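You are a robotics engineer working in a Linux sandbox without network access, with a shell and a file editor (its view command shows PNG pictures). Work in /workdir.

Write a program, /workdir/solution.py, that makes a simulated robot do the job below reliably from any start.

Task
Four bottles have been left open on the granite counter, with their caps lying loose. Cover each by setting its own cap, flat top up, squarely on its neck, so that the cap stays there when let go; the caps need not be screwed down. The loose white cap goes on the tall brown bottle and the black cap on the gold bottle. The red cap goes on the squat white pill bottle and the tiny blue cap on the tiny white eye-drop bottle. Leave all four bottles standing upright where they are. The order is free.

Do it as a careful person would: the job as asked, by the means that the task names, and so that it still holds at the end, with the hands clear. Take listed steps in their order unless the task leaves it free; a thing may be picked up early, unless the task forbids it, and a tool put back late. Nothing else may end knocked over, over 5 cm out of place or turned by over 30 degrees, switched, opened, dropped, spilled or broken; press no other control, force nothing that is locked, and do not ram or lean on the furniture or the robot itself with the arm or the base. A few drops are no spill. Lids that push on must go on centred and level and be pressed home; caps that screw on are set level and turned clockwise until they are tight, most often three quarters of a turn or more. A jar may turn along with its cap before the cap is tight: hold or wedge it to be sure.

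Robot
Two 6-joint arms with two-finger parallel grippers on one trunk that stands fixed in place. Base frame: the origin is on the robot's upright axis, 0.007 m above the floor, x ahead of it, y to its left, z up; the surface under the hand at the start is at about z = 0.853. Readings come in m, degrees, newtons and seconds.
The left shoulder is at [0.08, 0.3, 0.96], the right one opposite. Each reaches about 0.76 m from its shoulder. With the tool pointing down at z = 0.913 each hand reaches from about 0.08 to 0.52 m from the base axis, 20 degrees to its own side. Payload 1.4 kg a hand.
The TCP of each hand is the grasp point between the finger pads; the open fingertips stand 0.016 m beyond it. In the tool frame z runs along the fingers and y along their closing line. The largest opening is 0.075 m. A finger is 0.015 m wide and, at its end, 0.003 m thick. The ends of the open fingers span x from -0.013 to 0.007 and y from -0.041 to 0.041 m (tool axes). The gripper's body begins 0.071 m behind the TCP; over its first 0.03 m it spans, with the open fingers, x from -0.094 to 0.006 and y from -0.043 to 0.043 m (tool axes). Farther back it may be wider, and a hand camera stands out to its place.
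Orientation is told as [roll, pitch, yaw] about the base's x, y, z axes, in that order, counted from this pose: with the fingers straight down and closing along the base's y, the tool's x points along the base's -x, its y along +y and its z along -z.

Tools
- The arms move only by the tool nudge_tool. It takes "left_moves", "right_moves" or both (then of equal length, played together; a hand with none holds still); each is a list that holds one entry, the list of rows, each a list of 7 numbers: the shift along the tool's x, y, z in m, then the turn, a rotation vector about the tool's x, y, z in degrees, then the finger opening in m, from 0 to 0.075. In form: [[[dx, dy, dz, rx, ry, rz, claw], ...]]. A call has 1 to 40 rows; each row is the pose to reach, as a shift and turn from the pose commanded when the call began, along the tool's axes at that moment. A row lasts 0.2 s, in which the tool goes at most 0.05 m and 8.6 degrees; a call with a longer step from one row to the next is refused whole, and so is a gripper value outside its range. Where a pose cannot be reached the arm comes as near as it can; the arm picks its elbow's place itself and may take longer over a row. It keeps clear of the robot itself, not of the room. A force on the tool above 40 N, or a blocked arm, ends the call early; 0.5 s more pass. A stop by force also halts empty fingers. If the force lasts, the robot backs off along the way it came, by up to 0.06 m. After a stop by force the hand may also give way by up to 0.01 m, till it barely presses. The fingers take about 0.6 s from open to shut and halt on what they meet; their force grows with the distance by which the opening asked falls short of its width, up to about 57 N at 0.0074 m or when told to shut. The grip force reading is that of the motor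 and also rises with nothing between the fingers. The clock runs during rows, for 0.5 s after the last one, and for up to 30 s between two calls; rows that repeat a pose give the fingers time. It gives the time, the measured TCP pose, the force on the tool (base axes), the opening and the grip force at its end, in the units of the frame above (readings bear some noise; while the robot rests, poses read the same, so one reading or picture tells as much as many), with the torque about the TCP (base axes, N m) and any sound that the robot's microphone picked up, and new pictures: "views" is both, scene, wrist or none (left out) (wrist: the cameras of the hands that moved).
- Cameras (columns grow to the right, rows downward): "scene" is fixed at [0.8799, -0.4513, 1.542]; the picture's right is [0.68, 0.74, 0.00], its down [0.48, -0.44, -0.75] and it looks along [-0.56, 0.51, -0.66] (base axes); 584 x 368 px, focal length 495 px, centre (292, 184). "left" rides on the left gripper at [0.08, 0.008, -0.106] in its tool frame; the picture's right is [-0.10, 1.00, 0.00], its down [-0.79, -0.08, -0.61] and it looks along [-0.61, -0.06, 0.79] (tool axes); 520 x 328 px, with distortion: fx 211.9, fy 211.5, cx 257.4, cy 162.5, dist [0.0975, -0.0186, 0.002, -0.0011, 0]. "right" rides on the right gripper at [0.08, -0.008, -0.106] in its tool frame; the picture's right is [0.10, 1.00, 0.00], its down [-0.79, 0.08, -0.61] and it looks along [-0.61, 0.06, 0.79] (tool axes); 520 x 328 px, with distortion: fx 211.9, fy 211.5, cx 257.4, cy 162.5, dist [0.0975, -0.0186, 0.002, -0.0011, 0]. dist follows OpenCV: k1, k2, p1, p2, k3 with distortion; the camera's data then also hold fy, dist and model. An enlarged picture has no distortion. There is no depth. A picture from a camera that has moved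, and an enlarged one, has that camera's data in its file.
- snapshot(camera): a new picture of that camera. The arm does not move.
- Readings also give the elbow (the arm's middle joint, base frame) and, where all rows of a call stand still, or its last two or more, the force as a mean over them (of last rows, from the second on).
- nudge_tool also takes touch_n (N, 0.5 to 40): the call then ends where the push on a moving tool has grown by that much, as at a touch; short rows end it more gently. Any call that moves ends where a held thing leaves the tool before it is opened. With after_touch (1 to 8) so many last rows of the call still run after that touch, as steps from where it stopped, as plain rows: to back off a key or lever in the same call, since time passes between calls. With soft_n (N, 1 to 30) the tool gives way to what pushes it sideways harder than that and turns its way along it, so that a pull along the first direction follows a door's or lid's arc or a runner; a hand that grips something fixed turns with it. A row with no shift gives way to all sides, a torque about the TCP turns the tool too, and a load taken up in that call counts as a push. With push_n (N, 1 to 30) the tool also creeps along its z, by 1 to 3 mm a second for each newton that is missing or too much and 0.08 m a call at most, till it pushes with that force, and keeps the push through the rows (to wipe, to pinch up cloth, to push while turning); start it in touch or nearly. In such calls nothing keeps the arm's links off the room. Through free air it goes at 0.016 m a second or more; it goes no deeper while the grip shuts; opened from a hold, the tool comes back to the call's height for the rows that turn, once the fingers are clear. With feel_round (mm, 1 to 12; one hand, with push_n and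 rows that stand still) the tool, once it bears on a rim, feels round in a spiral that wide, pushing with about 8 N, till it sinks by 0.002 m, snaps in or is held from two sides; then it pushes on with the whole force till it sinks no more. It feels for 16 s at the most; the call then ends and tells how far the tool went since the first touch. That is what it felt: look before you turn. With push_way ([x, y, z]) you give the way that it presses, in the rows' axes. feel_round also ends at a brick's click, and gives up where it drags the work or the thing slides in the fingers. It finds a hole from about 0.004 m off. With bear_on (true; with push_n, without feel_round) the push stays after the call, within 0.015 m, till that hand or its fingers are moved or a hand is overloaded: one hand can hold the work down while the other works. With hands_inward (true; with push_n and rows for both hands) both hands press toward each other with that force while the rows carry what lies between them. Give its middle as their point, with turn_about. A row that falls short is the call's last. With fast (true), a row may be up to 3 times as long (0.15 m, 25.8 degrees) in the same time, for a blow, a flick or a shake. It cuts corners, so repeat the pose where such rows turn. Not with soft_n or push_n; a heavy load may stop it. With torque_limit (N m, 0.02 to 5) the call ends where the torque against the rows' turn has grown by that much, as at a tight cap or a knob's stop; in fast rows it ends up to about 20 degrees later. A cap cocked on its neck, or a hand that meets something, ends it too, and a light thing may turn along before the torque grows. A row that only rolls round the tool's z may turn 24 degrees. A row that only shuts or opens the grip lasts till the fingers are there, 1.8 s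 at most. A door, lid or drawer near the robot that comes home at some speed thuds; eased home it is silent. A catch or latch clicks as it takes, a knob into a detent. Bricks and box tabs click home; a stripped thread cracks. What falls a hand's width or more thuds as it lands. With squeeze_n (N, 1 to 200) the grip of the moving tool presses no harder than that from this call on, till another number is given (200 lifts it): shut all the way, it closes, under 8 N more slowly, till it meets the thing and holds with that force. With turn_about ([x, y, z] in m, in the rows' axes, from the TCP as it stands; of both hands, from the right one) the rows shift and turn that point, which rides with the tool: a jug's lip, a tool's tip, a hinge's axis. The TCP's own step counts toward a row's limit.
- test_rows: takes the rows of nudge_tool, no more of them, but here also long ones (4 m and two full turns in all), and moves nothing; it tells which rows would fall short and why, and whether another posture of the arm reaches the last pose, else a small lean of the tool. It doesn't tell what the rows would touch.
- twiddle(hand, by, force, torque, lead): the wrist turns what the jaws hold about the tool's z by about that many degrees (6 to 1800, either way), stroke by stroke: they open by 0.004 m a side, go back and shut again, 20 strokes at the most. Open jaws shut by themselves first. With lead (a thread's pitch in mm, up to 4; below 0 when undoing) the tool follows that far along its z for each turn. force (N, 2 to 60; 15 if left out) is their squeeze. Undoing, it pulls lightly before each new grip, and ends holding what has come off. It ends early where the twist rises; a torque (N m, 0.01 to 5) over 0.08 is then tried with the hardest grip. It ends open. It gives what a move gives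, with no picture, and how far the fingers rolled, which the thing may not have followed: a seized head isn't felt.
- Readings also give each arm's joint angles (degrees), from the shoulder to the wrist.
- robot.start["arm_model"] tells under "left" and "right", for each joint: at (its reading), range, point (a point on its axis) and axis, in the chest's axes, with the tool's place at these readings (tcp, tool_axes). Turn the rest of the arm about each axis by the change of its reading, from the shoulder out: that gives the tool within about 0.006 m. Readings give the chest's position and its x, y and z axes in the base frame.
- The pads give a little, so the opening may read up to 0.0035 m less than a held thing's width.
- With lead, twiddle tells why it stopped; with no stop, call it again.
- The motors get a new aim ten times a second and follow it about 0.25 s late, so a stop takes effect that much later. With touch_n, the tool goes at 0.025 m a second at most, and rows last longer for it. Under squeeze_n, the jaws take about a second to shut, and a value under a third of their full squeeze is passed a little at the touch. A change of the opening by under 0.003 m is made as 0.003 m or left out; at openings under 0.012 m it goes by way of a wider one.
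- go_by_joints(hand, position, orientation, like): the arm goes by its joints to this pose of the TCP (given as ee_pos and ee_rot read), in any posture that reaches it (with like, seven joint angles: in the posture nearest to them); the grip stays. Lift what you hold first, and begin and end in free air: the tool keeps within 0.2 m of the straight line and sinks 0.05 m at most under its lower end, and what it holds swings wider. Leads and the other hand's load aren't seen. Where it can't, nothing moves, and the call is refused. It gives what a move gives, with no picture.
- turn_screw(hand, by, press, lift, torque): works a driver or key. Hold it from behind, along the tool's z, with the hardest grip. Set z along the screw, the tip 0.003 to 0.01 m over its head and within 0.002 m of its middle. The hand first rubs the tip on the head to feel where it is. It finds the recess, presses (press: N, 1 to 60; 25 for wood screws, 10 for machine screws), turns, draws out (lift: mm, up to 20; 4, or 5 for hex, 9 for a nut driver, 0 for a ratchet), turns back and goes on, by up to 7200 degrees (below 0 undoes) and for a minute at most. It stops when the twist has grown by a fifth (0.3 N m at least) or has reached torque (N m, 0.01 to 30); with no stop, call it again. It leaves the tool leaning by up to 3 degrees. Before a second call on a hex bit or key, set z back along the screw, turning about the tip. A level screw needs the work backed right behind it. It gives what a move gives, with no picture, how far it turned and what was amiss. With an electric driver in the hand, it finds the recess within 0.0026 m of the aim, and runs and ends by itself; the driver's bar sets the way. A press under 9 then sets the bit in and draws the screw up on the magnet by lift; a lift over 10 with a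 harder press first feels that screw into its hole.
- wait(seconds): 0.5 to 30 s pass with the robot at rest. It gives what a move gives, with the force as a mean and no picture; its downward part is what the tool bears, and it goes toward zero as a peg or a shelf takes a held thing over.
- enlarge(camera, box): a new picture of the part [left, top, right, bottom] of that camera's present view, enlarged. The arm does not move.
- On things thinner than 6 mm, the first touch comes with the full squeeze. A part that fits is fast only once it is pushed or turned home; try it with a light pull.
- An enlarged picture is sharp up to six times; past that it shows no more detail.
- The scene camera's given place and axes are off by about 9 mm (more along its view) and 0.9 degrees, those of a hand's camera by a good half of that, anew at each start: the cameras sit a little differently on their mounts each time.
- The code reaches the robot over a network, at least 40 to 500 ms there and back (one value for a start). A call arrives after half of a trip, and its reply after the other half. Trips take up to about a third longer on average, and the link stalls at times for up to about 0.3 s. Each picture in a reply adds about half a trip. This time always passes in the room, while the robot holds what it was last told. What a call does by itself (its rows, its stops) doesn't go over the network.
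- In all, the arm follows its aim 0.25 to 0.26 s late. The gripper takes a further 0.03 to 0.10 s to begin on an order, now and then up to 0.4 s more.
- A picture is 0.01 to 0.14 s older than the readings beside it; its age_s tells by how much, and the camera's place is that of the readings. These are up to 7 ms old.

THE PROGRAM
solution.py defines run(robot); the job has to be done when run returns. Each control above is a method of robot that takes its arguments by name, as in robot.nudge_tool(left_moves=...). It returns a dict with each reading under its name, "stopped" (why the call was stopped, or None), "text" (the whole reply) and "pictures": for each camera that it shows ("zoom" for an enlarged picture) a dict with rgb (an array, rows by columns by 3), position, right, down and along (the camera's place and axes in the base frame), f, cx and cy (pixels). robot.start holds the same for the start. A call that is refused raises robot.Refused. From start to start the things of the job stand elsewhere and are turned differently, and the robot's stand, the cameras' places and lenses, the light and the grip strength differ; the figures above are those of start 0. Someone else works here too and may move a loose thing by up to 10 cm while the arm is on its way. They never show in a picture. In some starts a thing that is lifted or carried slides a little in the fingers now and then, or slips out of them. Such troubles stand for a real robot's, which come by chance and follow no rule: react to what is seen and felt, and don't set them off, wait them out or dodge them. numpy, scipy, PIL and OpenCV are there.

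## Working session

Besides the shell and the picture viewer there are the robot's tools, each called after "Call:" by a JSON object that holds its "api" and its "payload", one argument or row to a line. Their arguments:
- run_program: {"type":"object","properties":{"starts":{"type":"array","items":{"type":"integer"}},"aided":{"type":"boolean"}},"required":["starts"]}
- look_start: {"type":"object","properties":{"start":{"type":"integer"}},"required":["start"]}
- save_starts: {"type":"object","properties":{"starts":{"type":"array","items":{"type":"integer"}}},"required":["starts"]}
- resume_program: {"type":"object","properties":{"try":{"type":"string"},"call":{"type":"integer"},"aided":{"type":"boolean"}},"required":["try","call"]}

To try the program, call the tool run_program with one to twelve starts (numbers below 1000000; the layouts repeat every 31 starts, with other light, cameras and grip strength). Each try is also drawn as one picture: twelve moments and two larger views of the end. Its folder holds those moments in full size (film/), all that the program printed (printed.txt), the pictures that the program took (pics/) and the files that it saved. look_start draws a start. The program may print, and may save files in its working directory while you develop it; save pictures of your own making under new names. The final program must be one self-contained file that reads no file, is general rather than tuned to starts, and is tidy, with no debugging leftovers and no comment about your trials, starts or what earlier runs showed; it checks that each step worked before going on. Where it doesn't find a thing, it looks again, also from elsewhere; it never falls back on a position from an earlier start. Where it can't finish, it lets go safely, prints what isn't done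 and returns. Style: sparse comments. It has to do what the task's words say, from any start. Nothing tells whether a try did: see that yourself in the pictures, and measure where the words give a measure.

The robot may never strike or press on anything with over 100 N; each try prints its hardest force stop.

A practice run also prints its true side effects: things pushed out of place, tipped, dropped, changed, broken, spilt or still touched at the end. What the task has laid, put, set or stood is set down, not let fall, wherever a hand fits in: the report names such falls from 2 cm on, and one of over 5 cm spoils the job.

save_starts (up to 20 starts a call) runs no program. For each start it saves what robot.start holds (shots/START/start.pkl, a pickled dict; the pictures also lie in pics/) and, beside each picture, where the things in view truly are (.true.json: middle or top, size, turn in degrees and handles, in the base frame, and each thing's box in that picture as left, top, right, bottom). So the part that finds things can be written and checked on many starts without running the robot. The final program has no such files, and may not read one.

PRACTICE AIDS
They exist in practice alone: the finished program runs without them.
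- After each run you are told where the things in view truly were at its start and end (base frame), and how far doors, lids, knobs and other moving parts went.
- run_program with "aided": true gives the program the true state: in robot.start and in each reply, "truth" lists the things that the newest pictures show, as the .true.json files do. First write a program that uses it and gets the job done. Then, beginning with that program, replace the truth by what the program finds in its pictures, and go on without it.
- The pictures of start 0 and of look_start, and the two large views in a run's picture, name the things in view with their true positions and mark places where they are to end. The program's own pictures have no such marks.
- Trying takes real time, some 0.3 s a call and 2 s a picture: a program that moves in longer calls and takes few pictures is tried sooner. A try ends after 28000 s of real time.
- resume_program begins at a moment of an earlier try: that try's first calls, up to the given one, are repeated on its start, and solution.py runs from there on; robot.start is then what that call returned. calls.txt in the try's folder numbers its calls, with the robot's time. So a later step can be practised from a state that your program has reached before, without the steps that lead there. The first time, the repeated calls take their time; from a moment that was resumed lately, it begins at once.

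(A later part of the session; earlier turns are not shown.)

Call:
{"api": "run_program", "payload": {
  "starts": [1,2,4,7,11,12,13,19],
  "aided": true
}}

```text
start 1: the program ran to its end; ended at 447 s after 582 calls; force stops 0; side effects: peroxide/cap is still touched; picture: runs/015_start1/film.png
truly, at the start (base frame, m): eye drops cap middle [0.532, 0.188, 0.876], turned -5.0 degrees; eye drops middle [0.586, 0.064, 0.897], turned -122.0 degrees; pain relief cap middle [0.519, 0.028, 0.876], turned -5.0 degrees; pain relief middle [0.682, 0.156, 0.904], turned 118.0 degrees; fish oil cap middle [0.496, -0.13, 0.876], turned -5.0 degrees; fish oil middle [0.585, -0.164, 0.919], turned -179.0 degrees; peroxide cap middle [0.501, -0.311, 0.876], turned -5.0 degrees; peroxide middle [0.665, -0.27, 0.942], turned -78.0 degrees; makeup brush middle [0.729, -0.35, 0.879], turned 80.0 degrees; third oak chest top drawer middle [0.679, -0.432, 0.759], slid to 0.0 (shut 0.0, open 0.42); first oak chest top drawer middle [0.746, 0.375, 0.759], slid to 0.0 (shut 0.0, open 0.42); calcium tablet middle [0.7, -0.55, 0.875], turned -5.0 degrees; pill dish middle [0.713, -0.54, 0.873], turned -5.0 degrees; toothbrush middle [0.759, 0.139, 0.878], turned 83.0 degrees; ring dish middle [0.75, -0.091, 0.878], turned -5.0 degrees; calcium tablet middle [0.724, -0.552, 0.875], turned 35.0 degrees
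truly, at the end (base frame, m): eye drops cap middle [0.585, 0.064, 0.924], turned -17.0 degrees; eye drops middle [0.585, 0.064, 0.897], turned -122.0 degrees; pain relief cap middle [0.519, 0.028, 0.876], turned -5.0 degrees; pain relief middle [0.682, 0.156, 0.904], turned 118.0 degrees; fish oil cap middle [0.582, -0.165, 0.969], turned 2.0 degrees; fish oil middle [0.582, -0.165, 0.919], turned -180.0 degrees; peroxide cap middle [0.771, -0.126, 1.158], turned -6.0 degrees; peroxide middle [0.665, -0.27, 0.942], turned -78.0 degrees; ultrasonic start button middle [0.909, -0.102, 0.956], slid to -0.0 (shut 0.0, open 0.003); ring dish middle [0.75, -0.091, 0.878], turned -5.0 degrees; rinse glass middle [0.816, -0.262, 0.914], turned -5.0 degrees; watch band link middle [0.838, -0.094, 0.871], turned to -0.0 degrees (shut -30.0, open 30.0); ultrasonic cleaner lid middle [1.002, -0.052, 0.971], turned to -0.0 degrees (shut 0.0, open 105.0); gold ring middle [0.758, 0.009, 0.871], turned -5.0 degrees; ultrasonic cleaner middle [0.978, -0.05, 0.915], turned -95.0 degrees; silver bangle middle [0.843, 0.062, 0.873], turned -5.0 degrees
truly, parts that move: third oak chest top drawer slides from 0 (shut) to 420 (open) mm: 0 at the start, 0 to 0 on the way, 0 at the end; first oak chest top drawer slides from 0 (shut) to 420 (open) mm: 0 at the start, 0 to 0 on the way, 0 at the end; blue tuesday lid turns from 0 (shut) to 115 (open) degrees: -0 at the start, -0 to -0 on the way, -0 at the end; third oak chest third drawer slides from 0 (shut) to 420 (open) mm: 0 at the start, 0 to 0 on the way, 0 at the end; second oak cupboard drawer slides from 0 (shut) to 420 (open) mm: 0 at the start, 0 to 0 on the way, 0 at the end; sanitizer start button slides from 0 (shut) to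 3 (open) mm: -0 at the start, -0 to -0 on the way, -0 at the end; first oak chest third drawer slides from 0 (shut) to 420 (open) mm: 0 at the start, 0 to 0 on the way, 0 at the end; watch band link turns from -30 (shut) to 30 (open) degrees: -0 at the start, -0 to -0 on the way, -0 at the end
blue cap 4; black cap 4; Looking again, since the white cap is not seen over the brown bottle.
Looking again, since the brown bottle is not seen where it was.
Looking again, since the brown bottle is not seen where it was.
Looking again, since the brown bottle is not seen where it was.
Looking again, since the brown bottle is not seen where it was.
Looking again, since the brown bottle is not seen where it was.
Looking again, since the brown bottle is not seen where it was.
Looking again, since the brown bottle is not seen where it was.
Not done: the white cap is not on the brown bottle.
Not done: the black cap is not on the gold bottle.
Not done: the red cap is not on the pill bottle.
Not done: the blue cap is not on the eye-drop bottle.

start 2: the program ran to its end; ended at 486 s after 772 calls; force stops 0; side effects: none; picture: runs/015_start2/film.png
truly, at the start (base frame, m): eye drops cap middle [0.457, 0.288, 0.866], turned 0.0 degrees; eye drops middle [0.581, 0.162, 0.887], turned -72.0 degrees; pain relief cap middle [0.456, 0.128, 0.866], turned 0.0 degrees; pain relief middle [0.517, 0.154, 0.894], turned -61.0 degrees; fish oil cap middle [0.446, -0.032, 0.866], turned 0.0 degrees; fish oil middle [0.526, -0.005, 0.909], turned -126.0 degrees; peroxide cap middle [0.465, -0.212, 0.866], turned 0.0 degrees; peroxide middle [0.637, -0.079, 0.932], turned 123.0 degrees; third oak chest top drawer middle [0.652, -0.318, 0.749], slid to 0.0 (shut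 0.0, open 0.42); makeup brush middle [0.695, -0.233, 0.869], turned 85.0 degrees; pill dish middle [0.694, -0.423, 0.863], turned 0.0 degrees; blue wednesday lid middle [0.772, -0.293, 0.883], turned to -0.0 degrees (shut 0.0, open 115.0); blue thursday lid middle [0.772, -0.323, 0.883], turned to -0.0 degrees (shut 0.0, open 115.0); blue tuesday lid middle [0.772, -0.264, 0.883], turned to -0.0 degrees (shut 0.0, open 115.0); blue friday lid middle [0.771, -0.353, 0.883], turned to -0.0 degrees (shut 0.0, open 115.0); first oak chest top drawer middle [0.655, 0.492, 0.749], slid to 0.0 (shut 0.0, open 0.42)
truly, at the end (base frame, m): eye drops cap middle [0.578, 0.163, 0.914], turned -7.0 degrees; eye drops middle [0.578, 0.163, 0.887], turned -72.0 degrees; pain relief cap middle [0.516, 0.153, 0.929], turned -29.0 degrees; pain relief middle [0.516, 0.153, 0.894], turned -61.0 degrees; fish oil cap middle [0.521, -0.006, 0.959], turned -3.0 degrees; fish oil middle [0.521, -0.006, 0.909], turned -126.0 degrees; peroxide cap middle [0.638, -0.079, 1.004], turned 7.0 degrees; peroxide middle [0.638, -0.079, 0.932], turned 123.0 degrees
truly, parts that move: third oak chest top drawer slides from 0 (shut) to 420 (open) mm: 0 at the start, 0 to 0 on the way, 0 at the end; blue wednesday lid turns from 0 (shut) to 115 (open) degrees: -0 at the start, -0 to -0 on the way, -0 at the end; blue thursday lid turns from 0 (shut) to 115 (open) degrees: -0 at the start, -0 to -0 on the way, -0 at the end; blue tuesday lid turns from 0 (shut) to 115 (open) degrees: -0 at the start, -0 to -0 on the way, -0 at the end; blue friday lid turns from 0 (shut) to 115 (open) degrees: -0 at the start, -0 to -0 on the way, -0 at the end; first oak chest top drawer slides from 0 (shut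) to 420 (open) mm: 0 at the start, 0 to 0 on the way, 0 at the end; blue saturday lid turns from 0 (shut) to 115 (open) degrees: -0 at the start, -0 to -0 on the way, -0 at the end; second oak cupboard drawer slides from 0 (shut) to 420 (open) mm: 0 at the start, 0 to 0 on the way, 0 at the end
blue cap 4; black cap 4; red cap 5; white cap 4; Looking again, since the blue cap is not seen where it was.
Looking again, since the black cap is not seen where it was.
Looking again, since the black cap is not seen where it was.
Looking again, since the blue cap is not seen where it was.
Not done: the white cap is not on the brown bottle.
Not done: the black cap is not on the gold bottle.
Not done: the red cap is not on the pill bottle.
Not done: the blue cap is not on the eye-drop bottle.

start 4: the program ran to its end; ended at 639 s after 925 calls; force stops 0; side effects: none; picture: runs/015_start4/film.png
truly, at the start (base frame, m): eye drops cap middle [0.46, 0.312, 0.872], turned 6.0 degrees; eye drops middle [0.523, 0.325, 0.893], turned -17.0 degrees; pain relief cap middle [0.476, 0.153, 0.872], turned 6.0 degrees; pain relief middle [0.541, 0.109, 0.901], turned 59.0 degrees; fish oil cap middle [0.482, -0.007, 0.872], turned 6.0 degrees; fish oil middle [0.607, 0.007, 0.916], turned 170.0 degrees; peroxide cap middle [0.52, -0.184, 0.872], turned 6.0 degrees; peroxide middle [0.642, -0.111, 0.938], turned 8.0 degrees; third oak chest top drawer middle [0.717, -0.27, 0.756], slid to 0.0 (shut 0.0, open 0.42); first oak chest top drawer middle [0.635, 0.535, 0.756], slid to 0.0 (shut 0.0, open 0.42); makeup brush middle [0.751, -0.181, 0.875], turned 91.0 degrees; pill dish middle [0.77, -0.37, 0.869], turned 6.0 degrees; third oak chest third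 drawer middle [0.713, -0.271, 0.602], slid to 0.0 (shut 0.0, open 0.42); drain lift rod middle [0.654, 0.813, 0.929], slid to -0.0 (shut 0.0, open 0.033); comb middle [0.775, -0.52, 0.867], turned 98.0 degrees; first oak chest third drawer middle [0.632, 0.535, 0.602], slid to 0.0 (shut 0.0, open 0.42)
truly, at the end (base frame, m): eye drops cap middle [0.521, 0.326, 0.921], turned 0.0 degrees; eye drops middle [0.521, 0.326, 0.893], turned -17.0 degrees; pain relief cap middle [0.539, 0.111, 0.936], turned 4.0 degrees; pain relief middle [0.539, 0.111, 0.901], turned 59.0 degrees; fish oil cap middle [0.605, 0.005, 0.966], turned 0.0 degrees; fish oil middle [0.605, 0.005, 0.916], turned 171.0 degrees; peroxide cap middle [0.641, -0.11, 1.011], turned 10.0 degrees; peroxide middle [0.641, -0.11, 0.938], turned 8.0 degrees; rinse glass middle [0.821, -0.079, 0.91], turned 6.0 degrees; makeup brush middle [0.751, -0.181, 0.875], turned 91.0 degrees; blue sunday lid middle [0.825, -0.144, 0.89], turned to -0.0 degrees (shut 0.0, open 115.0); blue monday lid middle [0.828, -0.174, 0.89], turned to -0.0 degrees (shut 0.0, open 115.0); blue tuesday lid middle [0.831, -0.203, 0.89], turned to -0.0 degrees (shut 0.0, open 115.0); ring dish middle [0.725, 0.078, 0.874], turned 6.0 degrees; blue wednesday lid middle [0.834, -0.233, 0.89], turned to -0.0 degrees (shut 0.0, open 115.0); watch band link middle [0.809, 0.055, 0.867], turned to 0.0 degrees (shut -30.0, open 30.0)
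truly, parts that move: third oak chest top drawer slides from 0 (shut) to 420 (open) mm: 0 at the start, 0 to 0 on the way, 0 at the end; first oak chest top drawer slides from 0 (shut) to 420 (open) mm: 0 at the start, 0 to 0 on the way, 0 at the end; third oak chest third drawer slides from 0 (shut) to 420 (open) mm: 0 at the start, 0 to 0 on the way, 0 at the end; drain lift rod slides from 0 (shut) to 33 (open) mm: -0 at the start, -0 to -0 on the way, -0 at the end; first oak chest third drawer slides from 0 (shut) to 420 (open) mm: 0 at the start, 0 to 0 on the way, 0 at the end; blue thursday lid turns from 0 (shut) to 115 (open) degrees: -0 at the start, -0 to -0 on the way, -0 at the end; blue wednesday lid turns from 0 (shut) to 115 (open) degrees: -0 at the start, -0 to -0 on the way, -0 at the end; blue friday lid turns from 0 (shut) to 115 (open) degrees: -0 at the start, -0 to -0 on the way, -0 at the end
red cap 5; blue cap 7; black cap 4; white cap 5; Looking again, since the black cap is not seen where it was.
Looking again, since the white cap is not seen where it was.
Looking again, since the black cap is not seen where it was.
Looking again, since the blue cap is not seen where it was.
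ol.py", line 1101, in insist
    if not self.counter.confirm(hand, shape, 0.5 * MM):
           ~~~~~~~~~~~~~~~~~~~~^^^^^^^^^^^^^^^^^^^^^^^
  File "/workdir/dev/sol.py", line 903, in confirm
    known = self.things[shape]
            ~~~~~~~~~~~^^^^^^^
KeyError: <sol.Shape object at 0x7f23d7b269c0>

start 7: the program ran to its end; ended at 426 s after 437 calls; force stops 0; side effects: none; picture: runs/015_start7/film.png
truly, at the start (base frame, m): eye drops cap middle [0.444, 0.306, 0.871], turned 5.0 degrees; eye drops middle [0.457, 0.366, 0.892], turned 44.0 degrees; pain relief cap middle [0.458, 0.147, 0.871], turned 5.0 degrees; pain relief middle [0.524, 0.146, 0.9], turned -48.0 degrees; fish oil cap middle [0.463, -0.013, 0.871], turned 5.0 degrees; fish oil middle [0.597, -0.014, 0.915], turned -6.0 degrees; peroxide cap middle [0.5, -0.191, 0.871], turned 5.0 degrees; peroxide middle [0.588, -0.133, 0.937], turned 3.0 degrees; toothbrush middle [0.675, 0.298, 0.873], turned 93.0 degrees; night guard middle [0.668, 0.438, 0.868], turned 25.0 degrees; third oak chest top drawer middle [0.696, -0.278, 0.755], slid to 0.0 (shut 0.0, open 0.42); gold ring middle [0.697, 0.169, 0.866], turned 5.0 degrees; second oak cupboard drawer middle [0.657, 0.125, 0.74], slid to 0.0 (shut 0.0, open 0.42); makeup brush middle [0.731, -0.189, 0.874], turned 90.0 degrees; first oak chest top drawer middle [0.621, 0.528, 0.755], slid to 0.0 (shut 0.0, open 0.42); yellow sponge middle [0.761, 0.351, 0.878]
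truly, at the end (base frame, m): eye drops cap middle [0.458, 0.364, 0.92], turned -32.0 degrees; eye drops middle [0.458, 0.364, 0.892], turned 44.0 degrees; pain relief cap middle [0.52, 0.148, 0.935], turned -7.0 degrees; pain relief middle [0.52, 0.148, 0.9], turned -48.0 degrees; fish oil cap middle [0.455, -0.007, 0.871], turned 0.0 degrees; fish oil middle [0.597, -0.014, 0.915], turned -6.0 degrees; peroxide cap middle [0.588, -0.133, 1.01], turned 9.0 degrees; peroxide middle [0.588, -0.133, 0.937], turned 3.0 degrees; toothbrush middle [0.675, 0.298, 0.873], turned 93.0 degrees; gold ring middle [0.697, 0.169, 0.866], turned 5.0 degrees; night guard middle [0.668, 0.438, 0.868], turned 25.0 degrees; silver bangle middle [0.772, 0.236, 0.868], turned 5.0 degrees; yellow sponge middle [0.761, 0.351, 0.878]; ring dish middle [0.707, 0.07, 0.873], turned 5.0 degrees; second oak cupboard drawer middle [0.657, 0.125, 0.74], slid to 0.0 (shut 0.0, open 0.42); watch band link middle [0.794, 0.082, 0.866], turned to -0.0 degrees (shut -30.0, open 30.0)
truly, parts that move: third oak chest top drawer slides from 0 (shut) to 420 (open) mm: 0 at the start, 0 to 0 on the way, 0 at the end; second oak cupboard drawer slides from 0 (shut) to 420 (open) mm: 0 at the start, 0 to 0 on the way, 0 at the end; first oak chest top drawer slides from 0 (shut) to 420 (open) mm: 0 at the start, 0 to 0 on the way, 0 at the end; third oak chest third drawer slides from 0 (shut) to 420 (open) mm: 0 at the start, 0 to 0 on the way, 0 at the end; blue sunday lid turns from 0 (shut) to 115 (open) degrees: -0 at the start, -0 to -0 on the way, -0 at the end; watch band link turns from -30 (shut) to 30 (open) degrees: -0 at the start, -0 to -0 on the way, -0 at the end; watch band link turns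 from -30 (shut) to 30 (open) degrees: 0 at the start, 0 to 0 on the way, 0 at the end; watch band link turns from -30 (shut) to 30 (open) degrees: 0 at the start, 0 to 0 on the way, 0 at the end
red cap 4; blue cap 4; white cap 4; Looking again, since the fingers did not close on the black cap.
ol.py", line 1101, in insist
    if not self.counter.confirm(hand, shape, 0.5 * MM):
           ~~~~~~~~~~~~~~~~~~~~^^^^^^^^^^^^^^^^^^^^^^^
  File "/workdir/dev/sol.py", line 903, in confirm
    known = self.things[shape]
            ~~~~~~~~~~~^^^^^^^
KeyError: <sol.Shape object at 0x7f2204d36fd0>

start 11: the program ran to its end; ended at 717 s after 694 calls; force stops 0; side effects: eye drops tipped; eye drops was pushed out of place; pain relief was pushed out of place; pain relief/cap is still touched; eye drops/cap was dropped, not set down; picture: runs/015_start11/film.png
truly, at the start (base frame, m): eye drops cap middle [0.479, 0.193, 0.862], turned -3.0 degrees; eye drops middle [0.606, 0.228, 0.883], turned 174.0 degrees; pain relief cap middle [0.469, 0.033, 0.862], turned -3.0 degrees; pain relief middle [0.589, 0.09, 0.891], turned 38.0 degrees; fish oil cap middle [0.45, -0.126, 0.862], turned -3.0 degrees; fish oil middle [0.604, -0.105, 0.906], turned -1.0 degrees; peroxide cap middle [0.459, -0.307, 0.862], turned -3.0 degrees; peroxide middle [0.453, -0.236, 0.928], turned -107.0 degrees; night guard middle [0.721, 0.289, 0.859], turned 17.0 degrees; first oak chest top drawer middle [0.688, 0.385, 0.746], slid to 0.0 (shut 0.0, open 0.42); toothbrush middle [0.707, 0.149, 0.864], turned 85.0 degrees; electric toothbrush middle [0.744, 0.437, 0.957], turned -93.0 degrees; third oak chest top drawer middle [0.639, -0.424, 0.746], slid to 0.0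 (shut 0.0, open 0.42); soaking cup middle [0.809, 0.353, 0.892], turned -3.0 degrees; yellow sponge middle [0.799, 0.188, 0.869]; first oak chest third drawer middle [0.684, 0.385, 0.592], slid to 0.0 (shut 0.0, open 0.42)
truly, at the end (base frame, m): eye drops cap middle [0.676, 0.077, 0.865], turned 88.0 degrees; eye drops middle [0.648, 0.075, 0.867], turned -90.0 degrees; pain relief cap middle [0.632, 0.039, 1.087], turned 3.0 degrees; pain relief middle [0.638, 0.036, 1.053], turned 34.0 degrees; fish oil cap middle [0.602, -0.106, 0.956], turned 49.0 degrees; fish oil middle [0.602, -0.106, 0.906], turned -2.0 degrees; peroxide cap middle [0.45, -0.234, 1.001], turned -63.0 degrees; peroxide middle [0.45, -0.234, 0.928], turned -107.0 degrees; gold ring middle [0.709, 0.019, 0.857], turned -3.0 degrees; toothbrush middle [0.707, 0.149, 0.864], turned 85.0 degrees; ring dish middle [0.703, -0.081, 0.864], turned -3.0 degrees; silver bangle middle [0.792, 0.074, 0.859], turned -3.0 degrees; yellow sponge middle [0.799, 0.188, 0.869]; night guard middle [0.721, 0.289, 0.859], turned 17.0 degrees; ultrasonic cleaner lid middle [0.954, -0.036, 0.958], turned to -0.0 degrees (shut 0.0, open 105.0); ultrasonic cleaner middle [0.93, -0.035, 0.902], turned -93.0 degrees
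truly, parts that move: first oak chest top drawer slides from 0 (shut) to 420 (open) mm: 0 at the start, 0 to 0 on the way, 0 at the end; third oak chest top drawer slides from 0 (shut) to 420 (open) mm: 0 at the start, 0 to 0 on the way, 0 at the end; first oak chest third drawer slides from 0 (shut) to 420 (open) mm: 0 at the start, 0 to 0 on the way, 0 at the end; second oak cupboard drawer slides from 0 (shut) to 420 (open) mm: 0 at the start, 0 to 0 on the way, 0 at the end; toothbrush button slides from 0 (shut) to 3 (open) mm: -0 at the start, -0 to -0 on the way, -0 at the end; watch band link turns from -30 (shut) to 30 (open) degrees: -0 at the start, -0 to -0 on the way, -0 at the end; blue sunday lid turns from 0 (shut) to 115 (open) degrees: -0 at the start, -0 to -0 on the way, -0 at the end; blue monday lid turns from 0 (shut) to 115 (open) degrees: -0 at the start, -0 to -0 on the way, -0 at the end
blue cap 4; red cap 5; black cap 5; white cap 4; blue cap 1; Looking again, since the blue cap is not seen over the eye-drop bottle.
Looking again, since the red cap is not seen over the pill bottle.
ol.py", line 1101, in insist
    if not self.counter.confirm(hand, shape, 0.5 * MM):
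           ~~~~~~~~~~~~~~~~~~~~^^^^^^^^^^^^^^^^^^^^^^^
  File "/workdir/dev/sol.py", line 903, in confirm
    known = self.things[shape]
            ~~~~~~~~~~~^^^^^^^
KeyError: <sol.Shape object at 0x7f86d70ec950>

start 12: the program ran to its end; ended at 432 s after 615 calls; force stops 0; side effects: none; picture: runs/015_start12/film.png
truly, at the start (base frame, m): eye drops cap middle [0.449, 0.205, 0.87], turned 0.0 degrees; eye drops middle [0.572, 0.261, 0.891], turned 97.0 degrees; pain relief cap middle [0.449, 0.045, 0.87], turned 0.0 degrees; pain relief middle [0.551, 0.125, 0.899], turned 97.0 degrees; fish oil cap middle [0.44, -0.115, 0.87], turned 0.0 degrees; fish oil middle [0.59, 0.032, 0.914], turned -140.0 degrees; peroxide cap middle [0.461, -0.294, 0.87], turned 0.0 degrees; peroxide middle [0.538, -0.248, 0.936], turned -111.0 degrees; night guard middle [0.684, 0.317, 0.867], turned 20.0 degrees; third oak chest top drawer middle [0.648, -0.399, 0.754], slid to 0.0 (shut 0.0, open 0.42); toothbrush middle [0.679, 0.176, 0.872], turned 88.0 degrees; first oak chest top drawer middle [0.645, 0.411, 0.754], slid to 0.0 (shut 0.0, open 0.42); electric toothbrush middle [0.698, 0.466, 0.965], turned -90.0 degrees; pill dish middle [0.691, -0.504, 0.867], turned 0.0 degrees; yellow sponge middle [0.769, 0.222, 0.877]; soaking cup middle [0.768, 0.387, 0.9], turned 0.0 degrees
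truly, at the end (base frame, m): eye drops cap middle [0.569, 0.261, 0.919], turned 9.0 degrees; eye drops middle [0.569, 0.261, 0.891], turned 96.0 degrees; pain relief cap middle [0.549, 0.126, 0.934], turned 13.0 degrees; pain relief middle [0.549, 0.126, 0.899], turned 97.0 degrees; fish oil cap middle [0.589, 0.031, 0.964], turned 7.0 degrees; fish oil middle [0.589, 0.031, 0.914], turned -140.0 degrees; peroxide cap middle [0.536, -0.249, 1.009], turned 3.0 degrees; peroxide middle [0.536, -0.249, 0.936], turned -111.0 degrees; toothbrush middle [0.679, 0.176, 0.872], turned 88.0 degrees; gold ring middle [0.689, 0.046, 0.865], turned 0.0 degrees; ring dish middle [0.69, -0.054, 0.872], turned 0.0 degrees; silver bangle middle [0.769, 0.107, 0.867], turned 0.0 degrees; night guard middle [0.684, 0.317, 0.867], turned 20.0 degrees; second oak cupboard drawer middle [0.646, 0.006, 0.738], slid to 0.0 (shut 0.0, open 0.42); yellow sponge middle [0.769, 0.222, 0.877]; watch band link middle [0.778, -0.049, 0.865], turned to -0.0 degrees (shut -30.0, open 30.0)
truly, parts that move: third oak chest top drawer slides from 0 (shut) to 420 (open) mm: 0 at the start, 0 to 0 on the way, 0 at the end; first oak chest top drawer slides from 0 (shut) to 420 (open) mm: 0 at the start, 0 to 0 on the way, 0 at the end; third oak chest third drawer slides from 0 (shut) to 420 (open) mm: 0 at the start, 0 to 0 on the way, 0 at the end; second oak cupboard drawer slides from 0 (shut) to 420 (open) mm: 0 at the start, 0 to 0 on the way, 0 at the end; watch band link turns from -30 (shut) to 30 (open) degrees: 0 at the start, 0 to 0 on the way, -0 at the end; watch band link turns from -30 (shut) to 30 (open) degrees: -0 at the start, -0 to -0 on the way, -0 at the end; watch band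 link turns from -30 (shut) to 30 (open) degrees: 0 at the start, 0 to 0 on the way, 0 at the end; watch band link turns from -30 (shut) to 30 (open) degrees: 0 at the start, 0 to 0 on the way, 0 at the end
red cap 5; blue cap 4; white cap 4; black cap 4; Looking again, since the red cap is not seen where it was.
ol.py", line 1101, in insist
    if not self.counter.confirm(hand, shape, 0.5 * MM):
           ~~~~~~~~~~~~~~~~~~~~^^^^^^^^^^^^^^^^^^^^^^^
  File "/workdir/dev/sol.py", line 903, in confirm
    known = self.things[shape]
            ~~~~~~~~~~~^^^^^^^
KeyError: <sol.Shape object at 0x7fa7c57edbe0>

start 13: the program ran to its end; ended at 445 s after 480 calls; force stops 0; side effects: eye drops was pushed out of place; eye drops/cap is still touched; picture: runs/015_start13/film.png
truly, at the start (base frame, m): eye drops cap middle [0.447, 0.301, 0.866], turned 6.0 degrees; eye drops middle [0.629, 0.188, 0.887], turned 19.0 degrees; pain relief cap middle [0.464, 0.142, 0.866], turned 6.0 degrees; pain relief middle [0.43, 0.203, 0.894], turned -85.0 degrees; fish oil cap middle [0.47, -0.018, 0.866], turned 6.0 degrees; fish oil middle [0.573, -0.004, 0.909], turned -30.0 degrees; peroxide cap middle [0.508, -0.195, 0.866], turned 6.0 degrees; peroxide middle [0.636, -0.105, 0.932], turned -117.0 degrees; toothbrush middle [0.679, 0.295, 0.868], turned 94.0 degrees; night guard middle [0.671, 0.435, 0.863], turned 26.0 degrees; third oak chest top drawer middle [0.705, -0.281, 0.749], slid to 0.0 (shut 0.0, open 0.42); first oak chest top drawer middle [0.623, 0.525, 0.749], slid to 0.0 (shut 0.0, open 0.42); second oak cupboard drawer middle [0.663, 0.122, 0.734], slid to 0.0 (shut 0.0, open 0.42); makeup brush middle [0.739, -0.192, 0.869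], turned 91.0 degrees; ring dish middle [0.712, 0.067, 0.868], turned 6.0 degrees; electric toothbrush middle [0.67, 0.585, 0.961], turned -84.0 degrees
truly, at the end (base frame, m): eye drops cap middle [0.635, 0.187, 0.992], turned 34.0 degrees; eye drops middle [0.638, 0.187, 0.965], turned 45.0 degrees; pain relief cap middle [0.464, 0.142, 0.866], turned 6.0 degrees; pain relief middle [0.43, 0.203, 0.894], turned -85.0 degrees; fish oil cap middle [0.569, -0.004, 0.959], turned 1.0 degrees; fish oil middle [0.569, -0.004, 0.909], turned -30.0 degrees; peroxide cap middle [0.634, -0.106, 1.004], turned 12.0 degrees; peroxide middle [0.634, -0.106, 0.932], turned -117.0 degrees; gold ring middle [0.702, 0.166, 0.861], turned 6.0 degrees; toothbrush middle [0.679, 0.295, 0.868], turned 94.0 degrees; ring dish middle [0.712, 0.067, 0.868], turned 6.0 degrees; silver bangle middle [0.776, 0.234, 0.863], turned 6.0 degrees; yellow sponge middle [0.764, 0.348, 0.873]; second oak cupboard drawer middle [0.663, 0.122, 0.734], slid to 0.0 (shut 0.0, open 0.42); night guard middle [0.671, 0.435, 0.863], turned 26.0 degrees; ultrasonic cleaner middle [0.929, 0.149, 0.905], turned -84.0 degrees
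truly, parts that move: third oak chest top drawer slides from 0 (shut) to 420 (open) mm: 0 at the start, 0 to 0 on the way, 0 at the end; first oak chest top drawer slides from 0 (shut) to 420 (open) mm: 0 at the start, 0 to 0 on the way, 0 at the end; second oak cupboard drawer slides from 0 (shut) to 420 (open) mm: 0 at the start, 0 to 0 on the way, 0 at the end; third oak chest third drawer slides from 0 (shut) to 420 (open) mm: 0 at the start, 0 to 0 on the way, 0 at the end; first oak chest third drawer slides from 0 (shut) to 420 (open) mm: 0 at the start, 0 to 0 on the way, 0 at the end; watch band link turns from -30 (shut) to 30 (open) degrees: 0 at the start, 0 to 0 on the way, 0 at the end; watch band link turns from -30 (shut) to 30 (open) degrees: -0 at the start, -0 to -0 on the way, -0 at the end; watch band link turns from -30 (shut) to 30 (open) degrees: 0 at the start, 0 to 0 on the way, 0 at the end
blue cap 4; black cap 4; Looking again, since the red cap is not seen where it was.
white cap 4; ol.py", line 1101, in insist
    if not self.counter.confirm(hand, shape, 0.5 * MM):
           ~~~~~~~~~~~~~~~~~~~~^^^^^^^^^^^^^^^^^^^^^^^
  File "/workdir/dev/sol.py", line 903, in confirm
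    known = self.things[shape]
            ~~~~~~~~~~~^^^^^^^
KeyError: <sol.Shape object at 0x7f4ac2d12e00>

start 19: the program ran to its end; ended at 686 s after 920 calls; force stops 0; side effects: none; picture: runs/015_start19/film.png
truly, at the start (base frame, m): eye drops cap middle [0.538, 0.205, 0.87], turned -4.0 degrees; eye drops middle [0.722, 0.11, 0.891], turned 172.0 degrees; pain relief cap middle [0.527, 0.046, 0.87], turned -4.0 degrees; pain relief middle [0.586, 0.112, 0.899], turned -104.0 degrees; fish oil cap middle [0.506, -0.113, 0.87], turned -4.0 degrees; fish oil middle [0.652, -0.124, 0.914], turned -72.0 degrees; peroxide cap middle [0.514, -0.294, 0.87], turned -4.0 degrees; peroxide middle [0.475, -0.209, 0.936], turned 91.0 degrees; first oak chest top drawer middle [0.748, 0.396, 0.754], slid to 0.0 (shut 0.0, open 0.42); toothbrush middle [0.765, 0.16, 0.872], turned 84.0 degrees; third oak chest top drawer middle [0.694, -0.412, 0.754], slid to 0.0 (shut 0.0, open 0.42); makeup brush middle [0.742, -0.33, 0.873], turned 81.0 degrees
truly, at the end (base frame, m): eye drops cap middle [0.716, 0.11, 0.919], turned -30.0 degrees; eye drops middle [0.716, 0.11, 0.891], turned 172.0 degrees; pain relief cap middle [0.585, 0.112, 0.934], turned -23.0 degrees; pain relief middle [0.585, 0.112, 0.899], turned -104.0 degrees; fish oil cap middle [0.649, -0.125, 0.964], turned 37.0 degrees; fish oil middle [0.649, -0.125, 0.914], turned -72.0 degrees; peroxide cap middle [0.476, -0.209, 1.009], turned -63.0 degrees; peroxide middle [0.476, -0.209, 0.937], turned 90.0 degrees; night guard middle [0.781, 0.3, 0.867], turned 16.0 degrees; toothbrush middle [0.765, 0.16, 0.872], turned 84.0 degrees; yellow sponge middle [0.858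, 0.199, 0.878]; toothbrush button middle [0.786, 0.449, 0.952], slid to -0.0 (shut 0.0, open 0.003); electric toothbrush middle [0.804, 0.448, 0.965], turned -94.0 degrees; soaking cup middle [0.869, 0.364, 0.9], turned -4.0 degrees; gold ring middle [0.766, 0.03, 0.865], turned -4.0 degrees; first oak chest top drawer middle [0.748, 0.396, 0.754], slid to 0.0 (shut 0.0, open 0.42)
truly, parts that move: first oak chest top drawer slides from 0 (shut) to 420 (open) mm: 0 at the start, 0 to 0 on the way, 0 at the end; third oak chest top drawer slides from 0 (shut) to 420 (open) mm: 0 at the start, 0 to 0 on the way, 0 at the end; second oak cupboard drawer slides from 0 (shut) to 420 (open) mm: 0 at the start, 0 to 0 on the way, 0 at the end; watch band link turns from -30 (shut) to 30 (open) degrees: -0 at the start, -0 to -0 on the way, -0 at the end; ultrasonic start button slides from 0 (shut) to 3 (open) mm: -0 at the start, -0 to -0 on the way, -0 at the end; sanitizer start button slides from 0 (shut) to 3 (open) mm: -0 at the start, -0 to -0 on the way, -0 at the end; watch band link turns from -30 (shut) to 30 (open) degrees: -0 at the start, -0 to -0 on the way, -0 at the end; watch band link turns from -30 (shut) to 30 (open) degrees: 0 at the start, 0 to 0 on the way, 0 at the end
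red cap 4; white cap 4; black cap 4; Looking again, since the blue cap is not seen where it was.
blue cap 11; Looking again, since the black cap is not seen where it was.
Looking again, since the black cap is not seen where it was.
Looking again, since the white cap is not seen where it was.
Looking again, since the red cap is not seen where it was.
ol.py", line 1101, in insist
    if not self.counter.confirm(hand, shape, 0.5 * MM):
           ~~~~~~~~~~~~~~~~~~~~^^^^^^^^^^^^^^^^^^^^^^^
  File "/workdir/dev/sol.py", line 903, in confirm
    known = self.things[shape]
            ~~~~~~~~~~~^^^^^^^
KeyError: <sol.Shape object at 0x7fed3a336fd0>
```

```bash
cd /workdir && for s in 2 13; do echo == $s; grep -A12 "SEATED" runs/015_start$s/log.txt | grep "GAUGE\|SEATED" | cut -c1-190; done; grep -B2 -A32 "SEATED" runs/015_start2/log.txt | head -40 | cut -c1-170
```

```text
== 2
 77.7 c96 SEATED eye-drop bottle 4
 82.0 c101 GAUGE [ 0.1 -0.1 -9.7] [-0.6  0.1] | [  2.3  -0.5 -11.9] [  2.6   4.  -12. ] [ -0.6  -1.6 -11.5] true [  0.   0. -10.] 0 0
154.6 c189 SEATED gold bottle 4
159.6 c194 GAUGE [-0.  -0.  -9.8] [-0.1  0.1] | [  0.7   0.5 -10.5] [  0.9  -1.2 -10.4] [ -1.2  -2.9 -12.7] true [ 0.   0.  -9.5] 0 0
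239.7 c304 SEATED pill bottle 5
244.3 c309 GAUGE [  0.1   0.2 -11.1] [ 0.3 -0.1] | [  1.5  -0.7 -11. ] [  1.3   3.  -11. ] [  0.4   0.9 -15.8] true [ 0.   0.  -9.5] 0 0
324.8 c418 SEATED brown bottle 4
329.6 c423 GAUGE [ 0.1 -0.  -9.7] [-0.1  0. ] | [-1.5 -0.8 -9.3] [-1.6  3.4 -8.8] [ -0.4  -1.9 -11.5] true [  0.   0. -10.] 0 0
== 13
120.9 c120 SEATED eye-drop bottle 4
125.9 c125 GAUGE [-0.  -0.  -9.7] [-0. -0.] | [  2.1  -0.6 -11.4] [  0.8   2.3 -10.6] true [  0.   0. -10.] 0 0
214.5 c220 SEATED gold bottle 4
219.8 c225 GAUGE [  0.1  -0.3 -10.2] [-0.4  1.2] | [  0.2   0.3 -10. ] [  1.6  -2.6 -10.9] [ 7.   0.7 -2.8] true [ 0.   0.  -9.5] 0 0
359.1 c392 SEATED brown bottle 4
364.5 c397 GAUGE [ 0.1  0.  -9.6] [-0.5  0.6] | [-0.6 -0.1 -9.4] [-0.9  2.6 -9. ] [ -0.7  -0.6 -11.4] true [  0.   0. -10.] 0 0
 77.7 c96   L58 scene blue cap r6 d942 [ 3.3 -7.1  4.8] [-5.5 -1.6] s0.00 MISS
 77.7 c96 GAUGE [ 0.3 -0.  -9.7] [-0.9 -0. ] | [  2.7  -0.5 -11.3] [  1.    1.2 -10.2] true [  1.   0. -10.] 2 2
 77.7 c96 SEATED eye-drop bottle 4
 80.0 c97 TRUTH moved eye drops [-1.  0.  0.] 0
 82.0 c98 follow left [] [559.8 157.7 960.2] [  0.2 -28.7  -9.1] err [0.7 0.4 1. ] w41.8
 82.0 c99   L59 left eye-drop bottle r13 d154 [-2.5  1.7  2.1] [-0.1 -0. ] s0.89 
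 82.0 c99   L60 left blue cap r6 d154 [ 2.  -0.5 -2.2] [-0.3 -0. ] s0.90 
 82.0 c99      reg True [-12.9  -8.1  -5.3] [2.3 1.5 2.1]
 82.0 c100   L61 right eye-drop bottle r14 d441 [-3.7 -0.9  0.8] [-0.3  0.3] s0.69 
 82.0 c100   L62 right blue cap r6 d442 [ 0.3  4.5 -0.1] [-0.6  0.4] s0.92 
 82.0 c100      reg False [-15.9  -2.8  -2.8] [-1.1  1.4 -2.8]
 82.0 c101   L63 scene eye-drop bottle r6 d956 [ 3.9 16.5 22.5] [1.3 1.4] s0.52 
 82.0 c101   L64 scene blue cap r6 d936 [-0.7 -1.6 -1.6] [0.6 2.1] s0.88 
 82.0 c101 GAUGE [ 0.1 -0.1 -9.7] [-0.6  0.1] | [  2.3  -0.5 -11.9] [  2.6   4.  -12. ] [ -0.6  -1.6 -11.5] true [  0.   0. -10.] 0 0
 82.0 c101 SURVEY
 86.8 c102 follow right [1067, 1117] [ 264.1 -342.8 1117.2] [ -6.1 -39.6  10.6] err [ 1.1 -0.1 -0.8] w74.8
 91.2 c103 follow left [960, 1114] [ 267.1  331.9 1114.7] [  7.  -39.5 -11.6] err [ 2.3  1.8 -4.4] w41.8
 91.2 c104   L65 scene brown bottle r10 d1029 [ 2.6 10.8  9.4] [0.6 1.1] s0.94 
 91.2 c105   L66 scene gold bottle r10 d1056 [10.6 25.2 26.2] [1. 1.] s0.93 
 91.2 c106   L67 scene pill bottle r10 d977 [ 7.6 13.7 18.8] [1.1 1.1] s0.89 
 91.2 c107   L68 scene eye-drop bottle r10 d956 [ 6.1 21.6 29.6] [1.3 2. ] s0.52 
 91.2 c108   L69 scene white cap r10 d1284 [ 4.2 10.7  9.8] [0.1 1.4] s0.70 
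 91.2 c109   L70 scene black cap r10 d1175 [11.1 22.  24.5] [0.2 0.2] s0.97 
 91.2 c110   L71 scene red cap r10 d1067 [ 4.6  7.3 10.5] [0.7 0.8] s0.95 
 91.2 c115   L72 scene blue cap r10 d1298 [ -1.4 -36.6 -29.4] [ 2.  -1.3] s0.53 
 91.2 c116   L73 scene blue cap r10 d1435 [ -0.9 -33.6 -24.6] [ 0.8 -3.5] s0.56 
 91.2 c117   L74 scene blue cap r10 d999 [-3.8 65.5 69.6] [0.  2.1] s0.49 
 91.2 c118   L75 scene blue cap r10 d1105 [ 1.6 21.8 17.4] [2.5 2.4] s0.29 MISS
 91.2 c119   L76 scene blue cap r10 d911 [-0.3  9.3 12.3] [-3.2  0.7] s0.31 MISS
 91.2 c119 ENTER blue cap [ 773.7 -393.3  858. ] [0. 0. 1.] err [ 195.7 -556.3  -48. ]
 91.2 c119 SURVEYED missing []
 91.2 c119 PLAN white cap 4.0 right 54
 91.2 c119 PLAN black cap 0.5 right 38
 91.2 c119 PLAN red cap 1.5 left 34
 91.2 c119 PICK black cap right [  0.  -38.   35.1]
--
154.6 c189   L115 scene black cap r6 d1045 [0.6 1.3 2.4] [3.3 2.4] s0.79 
154.6 c189 GAUGE [ 0.  -0.1 -9.5] [ 1. -0.] | [  1.6   1.2 -10.5] [ 0.2 -0.2 -9.7] [ 0.6  1.3 -7.3] true [ 2.   0.  -9.5] 2 2
154.6 c189 SEATED gold bottle 4
157.6 c190 TRUTH moved fish oil [-2. -1. -1.] 0
```

```bash
cd /workdir && cat > dev/tr.sh <<'EOF'
#!/bin/bash
# tr.sh run n-th-trouble lines-before
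awk -v N=$2 -v B=${3:-14} '{l[NR]=$0} /PRINT/{c++; if(c==N){for(i=NR-B;i<=NR;i++)print l[i]; exit}}' /workdir/runs/$1/log.txt | cut -c1-165
EOF
chmod +x dev/tr.sh; dev/tr.sh 015_start1 1 22; echo; dev/tr.sh 015_start7 1 22; echo; dev/tr.sh 015_start13 1 16; echo; dev/tr.sh 015_start19 1 16
```

```text
258.4 c310 GAUGE [-9.1 -2.   2.1] [ 2.9 -7.5] | [-9.1 -2.   2.1] true [65. 18. 38.] 22 0
262.8 c311 settle right [ 715.7 -225.2 1060.8] [-56.7 -57.4  52.5] lee 3.9 err [-0.3 -0.8 -0.1] jl [  -8   82 -135   66  -14   -6] w38.6
262.8 c312   L237 right brown bottle r20 d53 [-3.7  1.1 12.7] [0.1 1. ] s0.00 MISS
262.8 c313   L238 left brown bottle r12 d480 [ 0.9 -1.7 -0.4] [0.6 0.3] s0.83 
262.8 c313   L239 left white cap r6 d483 [-8.3 -2.7 -4. ] [ 4.2 -9.2] s0.31 
262.8 c313      reg True [-15.4  23.9   2.3] [ 1.2 -5.1 -2. ]
262.8 c314   L240 scene brown bottle r6 d1002 [ -0.4 -12.9  -9.3] [0.7 0.2] s0.83 
262.8 c314   L241 scene white cap r6 d1020 [12.9  1.8 -3.6] [ -0.8 -10.2] s0.00 MISS
262.8 c314 GAUGE [-8.5 -3.4  1.5] [ 3.6 -9.6] | [-8.5 -3.4  1.5] true [72. 26. 40.] 31 0
267.0 c315 settle right [ 720.6 -213.8 1063.7] [-70.8 -51.2  64. ] lee 5.5 err [ 0.5  0.6 -3.9] jl [-12  20 -52 -29 -18 -13] w38.6
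267.0 c316   L242 left brown bottle r12 d480 [ 0.7 -1.3 -0.3] [0.1 0.7] s0.77 
267.0 c316   L243 left white cap r6 d481 [-8.6 -2.8 -0.8] [ 3.2 -8.7] s0.40 
267.0 c316      reg True [-15.4  23.9   2.5] [ 1.3 -5.1 -2. ]
267.0 c317   L244 scene brown bottle r6 d1002 [-0.1 -5.7 -4.1] [0.3 0.4] s0.60 
267.0 c317   L245 scene white cap r6 d1011 [ 5.5 -6.3  5.5] [ -1.8 -13.4] s0.00 MISS
267.0 c317 GAUGE [-8.7 -2.3  2. ] [ 3.2 -9.4] | [-8.7 -2.3  2. ] true [77. 38. 41.] 41 0
270.6 c318 settle right [ 727.  -202.6 1060.2] [-79.6 -43.4  70.5] lee 6.2 err [-0.2 -0.2  2.8] jl [ -14   52 -100   50   -5   -2] w38.6
270.6 c319   L246 left brown bottle r12 d480 [ 0.9 -1.6 -0.5] [0.8 0.6] s0.82 
270.6 c319   L247 left white cap r6 d482 [-6.4 -1.6 -5.9] [ 4.2 -7.1] s0.30 MISS
270.6 c319      reg True [-15.6  23.9   2.6] [ 1.3 -5.2 -2. ]
270.6 c320   L248 scene brown bottle r6 d1002 [1.  9.9 6.8] [ 0.3 -0.4] s0.49 
270.6 c320   L249 scene white cap r6 d985 [ 5.5 -6.3  5.5] [-5.7 -4.8] s0.00 MISS
270.6 c320 PRINT Looking again, since the white cap is not seen over the brown bottle.

352.7 c357 follow right [1130, 1055] [ 359.9  -57.8 1055.1] [  0.  -50.   38.9] err [-1.5 -3.  -2.8] w57.8
352.7 c358   L221 right black cap r52 d270 [ -2.7 -24.1  10.7] [ 0.2 -0.1] s0.07 MISS
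352.7 c359   L222 right gold bottle r52 d362 [-14.4 -18.3 -12. ] [1.8 4. ] s0.84 
352.7 c359      reg True [-11.8  39.6  16.5] [-0.4 -6.4  2.6]
352.7 c360   L223 right brown bottle r34 d251 [3.6 6.3 2.3] [-0.7  1.1] s0.57 
352.7 c360      reg True [-13.1  37.   16.6] [ 0.2 -6.2  2.3]
352.7 c361   L224 right pill bottle r35 d405 [ 2.5 -7.1 -3.1] [1.2 0.7] s0.63 
352.7 c361      reg True [-15.3  35.6  16.8] [ 0.6 -6.4  2.6]
357.5 c362 follow right [1056, 955] [429.9  -1.3 955.1] [  0.  -50.   38.9] err [-3.4 -4.3 -2.3] w57.8
357.5 c363   L225 right black cap r36 d177 [ 11.9 -19.9   5.7] [0.5 0.7] s0.93 
357.5 c363      reg True [-28.3  55.3  11.5] [ 0.9 -6.4  0.6]
359.7 c364 follow right [947, 910] [445.4  11.3 910.1] [  0.  -50.   38.9] err [-4.  -2.3 -0.8] w57.8
359.7 c365   L226 right black cap r22 d153 [ 0.1 -0.  -0.1] [0.7 0.3] s0.95 
359.7 c365      reg True [-28.6  55.3  11.5] [ 0.9 -6.5  0.6]
363.2 c366 settle right [445.4  11.3 889.1] [  0.  -50.   38.9] lee 32.6 err [4.7 2.  0. ] jl [ -3  -7  22 -27 -14  -5] w57.8
363.2 c367   L227 right black cap r18 d142 [-0.4  0.7 -0.4] [0.9 0.4] s0.92 
363.2 c367      reg True [-28.2  54.7  11.8] [ 1.  -6.5  0.7]
366.6 c368 settle right [445.4  11.3 875.1] [  0.  -50.   38.9] lee 33.5 err [ 7.5  4.9 11.7] jl [ -9  63  62 126 -19  -8] w57.8
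369.6 c369 settle right [445.4  11.3 875.1] [  0.  -50.   38.9] lee 33.5 err [ 8.1  5.  11. ] jl [0 0 0 0 0 0] w57.8
372.5 c370 settle right [445.4  11.3 875.1] [  0.  -50.   38.9] lee 33.5 err [9.3 6.3 8.9] jl [0 0 0 0 0 0] w57.8
375.7 c371 settle right [445.4  11.3 875.1] [  0.  -50.   38.9] lee 33.5 err [3.1 1.4 7.3] jl [0 0 0 0 0 0] w57.8
379.0 c372 TRUTH moved fish oil cap [-8.  6.  0.] 0
380.8 c373 PRINT Looking again, since the fingers did not close on the black cap.

229.9 c272      reg True [-11.9  -4.3   4. ] [-3.  -0.1  1.5]
229.9 c273   L164 left pill bottle r24 d330 [-0.5 -1.8  1.6] [-0.   0.2] s0.90 
229.9 c273      reg True [-11.2  -2.9   3.5] [-3.1 -0.2  1.3]
229.9 c274   L165 left blue cap r24 d517 [ 23.1 -12.1  -7. ] [-0.6  0.4] s0.00 MISS
229.9 c275   L166 left eye-drop bottle r24 d519 [-1.7 -0.3  1. ] [0.1 0. ] s0.53 
229.9 c275      reg True [-11.6  -3.1   3.4] [-3.1 -0.2  1.4]
257.7 c276 follow left [1123, 1057] [ 390.2  235.4 1057.6] [  5.  -30.1 -59.5] err [-0.7  4.   0.6] w51.2
257.7 c277   L167 left red cap r50 d309 [-17.7  38.4  36.7] [-0.1  0.2] s0.60 
257.7 c277      reg True [ -1.  -28.9 -21.2] [-4.  -0.4  1.4]
257.7 c278   L168 left pill bottle r30 d179 [ 15.9 -33.7 -18.2] [-2.2  2. ] s0.92 
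257.7 c278      reg False [ -1.  -28.9 -21.2] [-4.  -0.4  1.4]
257.7 c279   L169 left blue cap r34 d300 [ -2.  -26.1  15.1] [2.  3.4] s0.00 MISS
257.7 c280   L170 left eye-drop bottle r35 d289 [ 14.7 -36.5 -11.5] [-0.8  1.2] s0.47 
257.7 c280      reg True [ -7.3 -30.4 -14.8] [-3.4  0.1  7.2]
262.1 c281 follow left [1039, 957] [439.  159.7 957.6] [  0.  -26.  -57.2] err [-2.3  1.5 -0.2] w51.2
262.1 c282   L171 left red cap r31 d191 [ -8.5 -22.5 -36.2] [1.3 0. ] s0.22 MISS
262.1 c282 PRINT Looking again, since the red cap is not seen where it was.

291.2 c370 PLAN blue cap 9.0 left 66
291.2 c370 PICK blue cap left [ -0.  -66.  -10.7]
291.2 c371   L235 left blue cap r29 d448 [ 5.9 -0.9 -2.3] [-1.1  1. ] s0.96 
291.2 c371      reg True [-2.7 14.1 -3.4] [ 2.1 -2.5 -2.6]
291.2 c372   L236 left pill bottle r25 d508 [-1.1 -0.3 -1.4] [-0.4  0.8] s0.54 
291.2 c372      reg True [-3.3 13.1 -2.4] [ 2.2 -2.4 -2.4]
291.2 c373   L237 left eye-drop bottle r25 d641 [-9.2  1.4  2.8] [-0.5  0.6] s0.88 
291.2 c373      reg True [-3.3 11.5 -2.1] [ 2.3 -2.3 -2.2]
312.6 c374 follow left [1120, 1052] [ 410.8  233.5 1052.1] [ -0.  -66.  -10.7] err [-0.4  2.2  3.7] w42.3
312.6 c375   L238 left pill bottle r51 d290 [ 3.3  1.8 -7.3] [ 0.2 -0.2] s0.60 
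312.6 c375      reg True [-5.1 10.2  3.1] [ 2.  -2.5 -2.3]
312.6 c376   L239 left eye-drop bottle r34 d414 [-7.5 -1.9  1.8] [0.2 0.2] s0.88 
312.6 c376      reg True [-4.4  7.9  2.2] [ 2.1 -2.6 -1.6]
312.6 c377   L240 left gold bottle r36 d411 [-11.6   4.1   0.9] [-1.4  1.2] s0.52 
312.6 c377      reg True [-3.4  4.9  3.8] [ 2.3 -2.2 -1. ]
316.2 c378 follow left [1061, 952] [499.2 216.8 952.1] [ -0.  -66.  -10.7] err [-2.3 -1.3 -1.7] w42.3
316.2 c378 PRINT Looking again, since the blue cap is not seen where it was.
```

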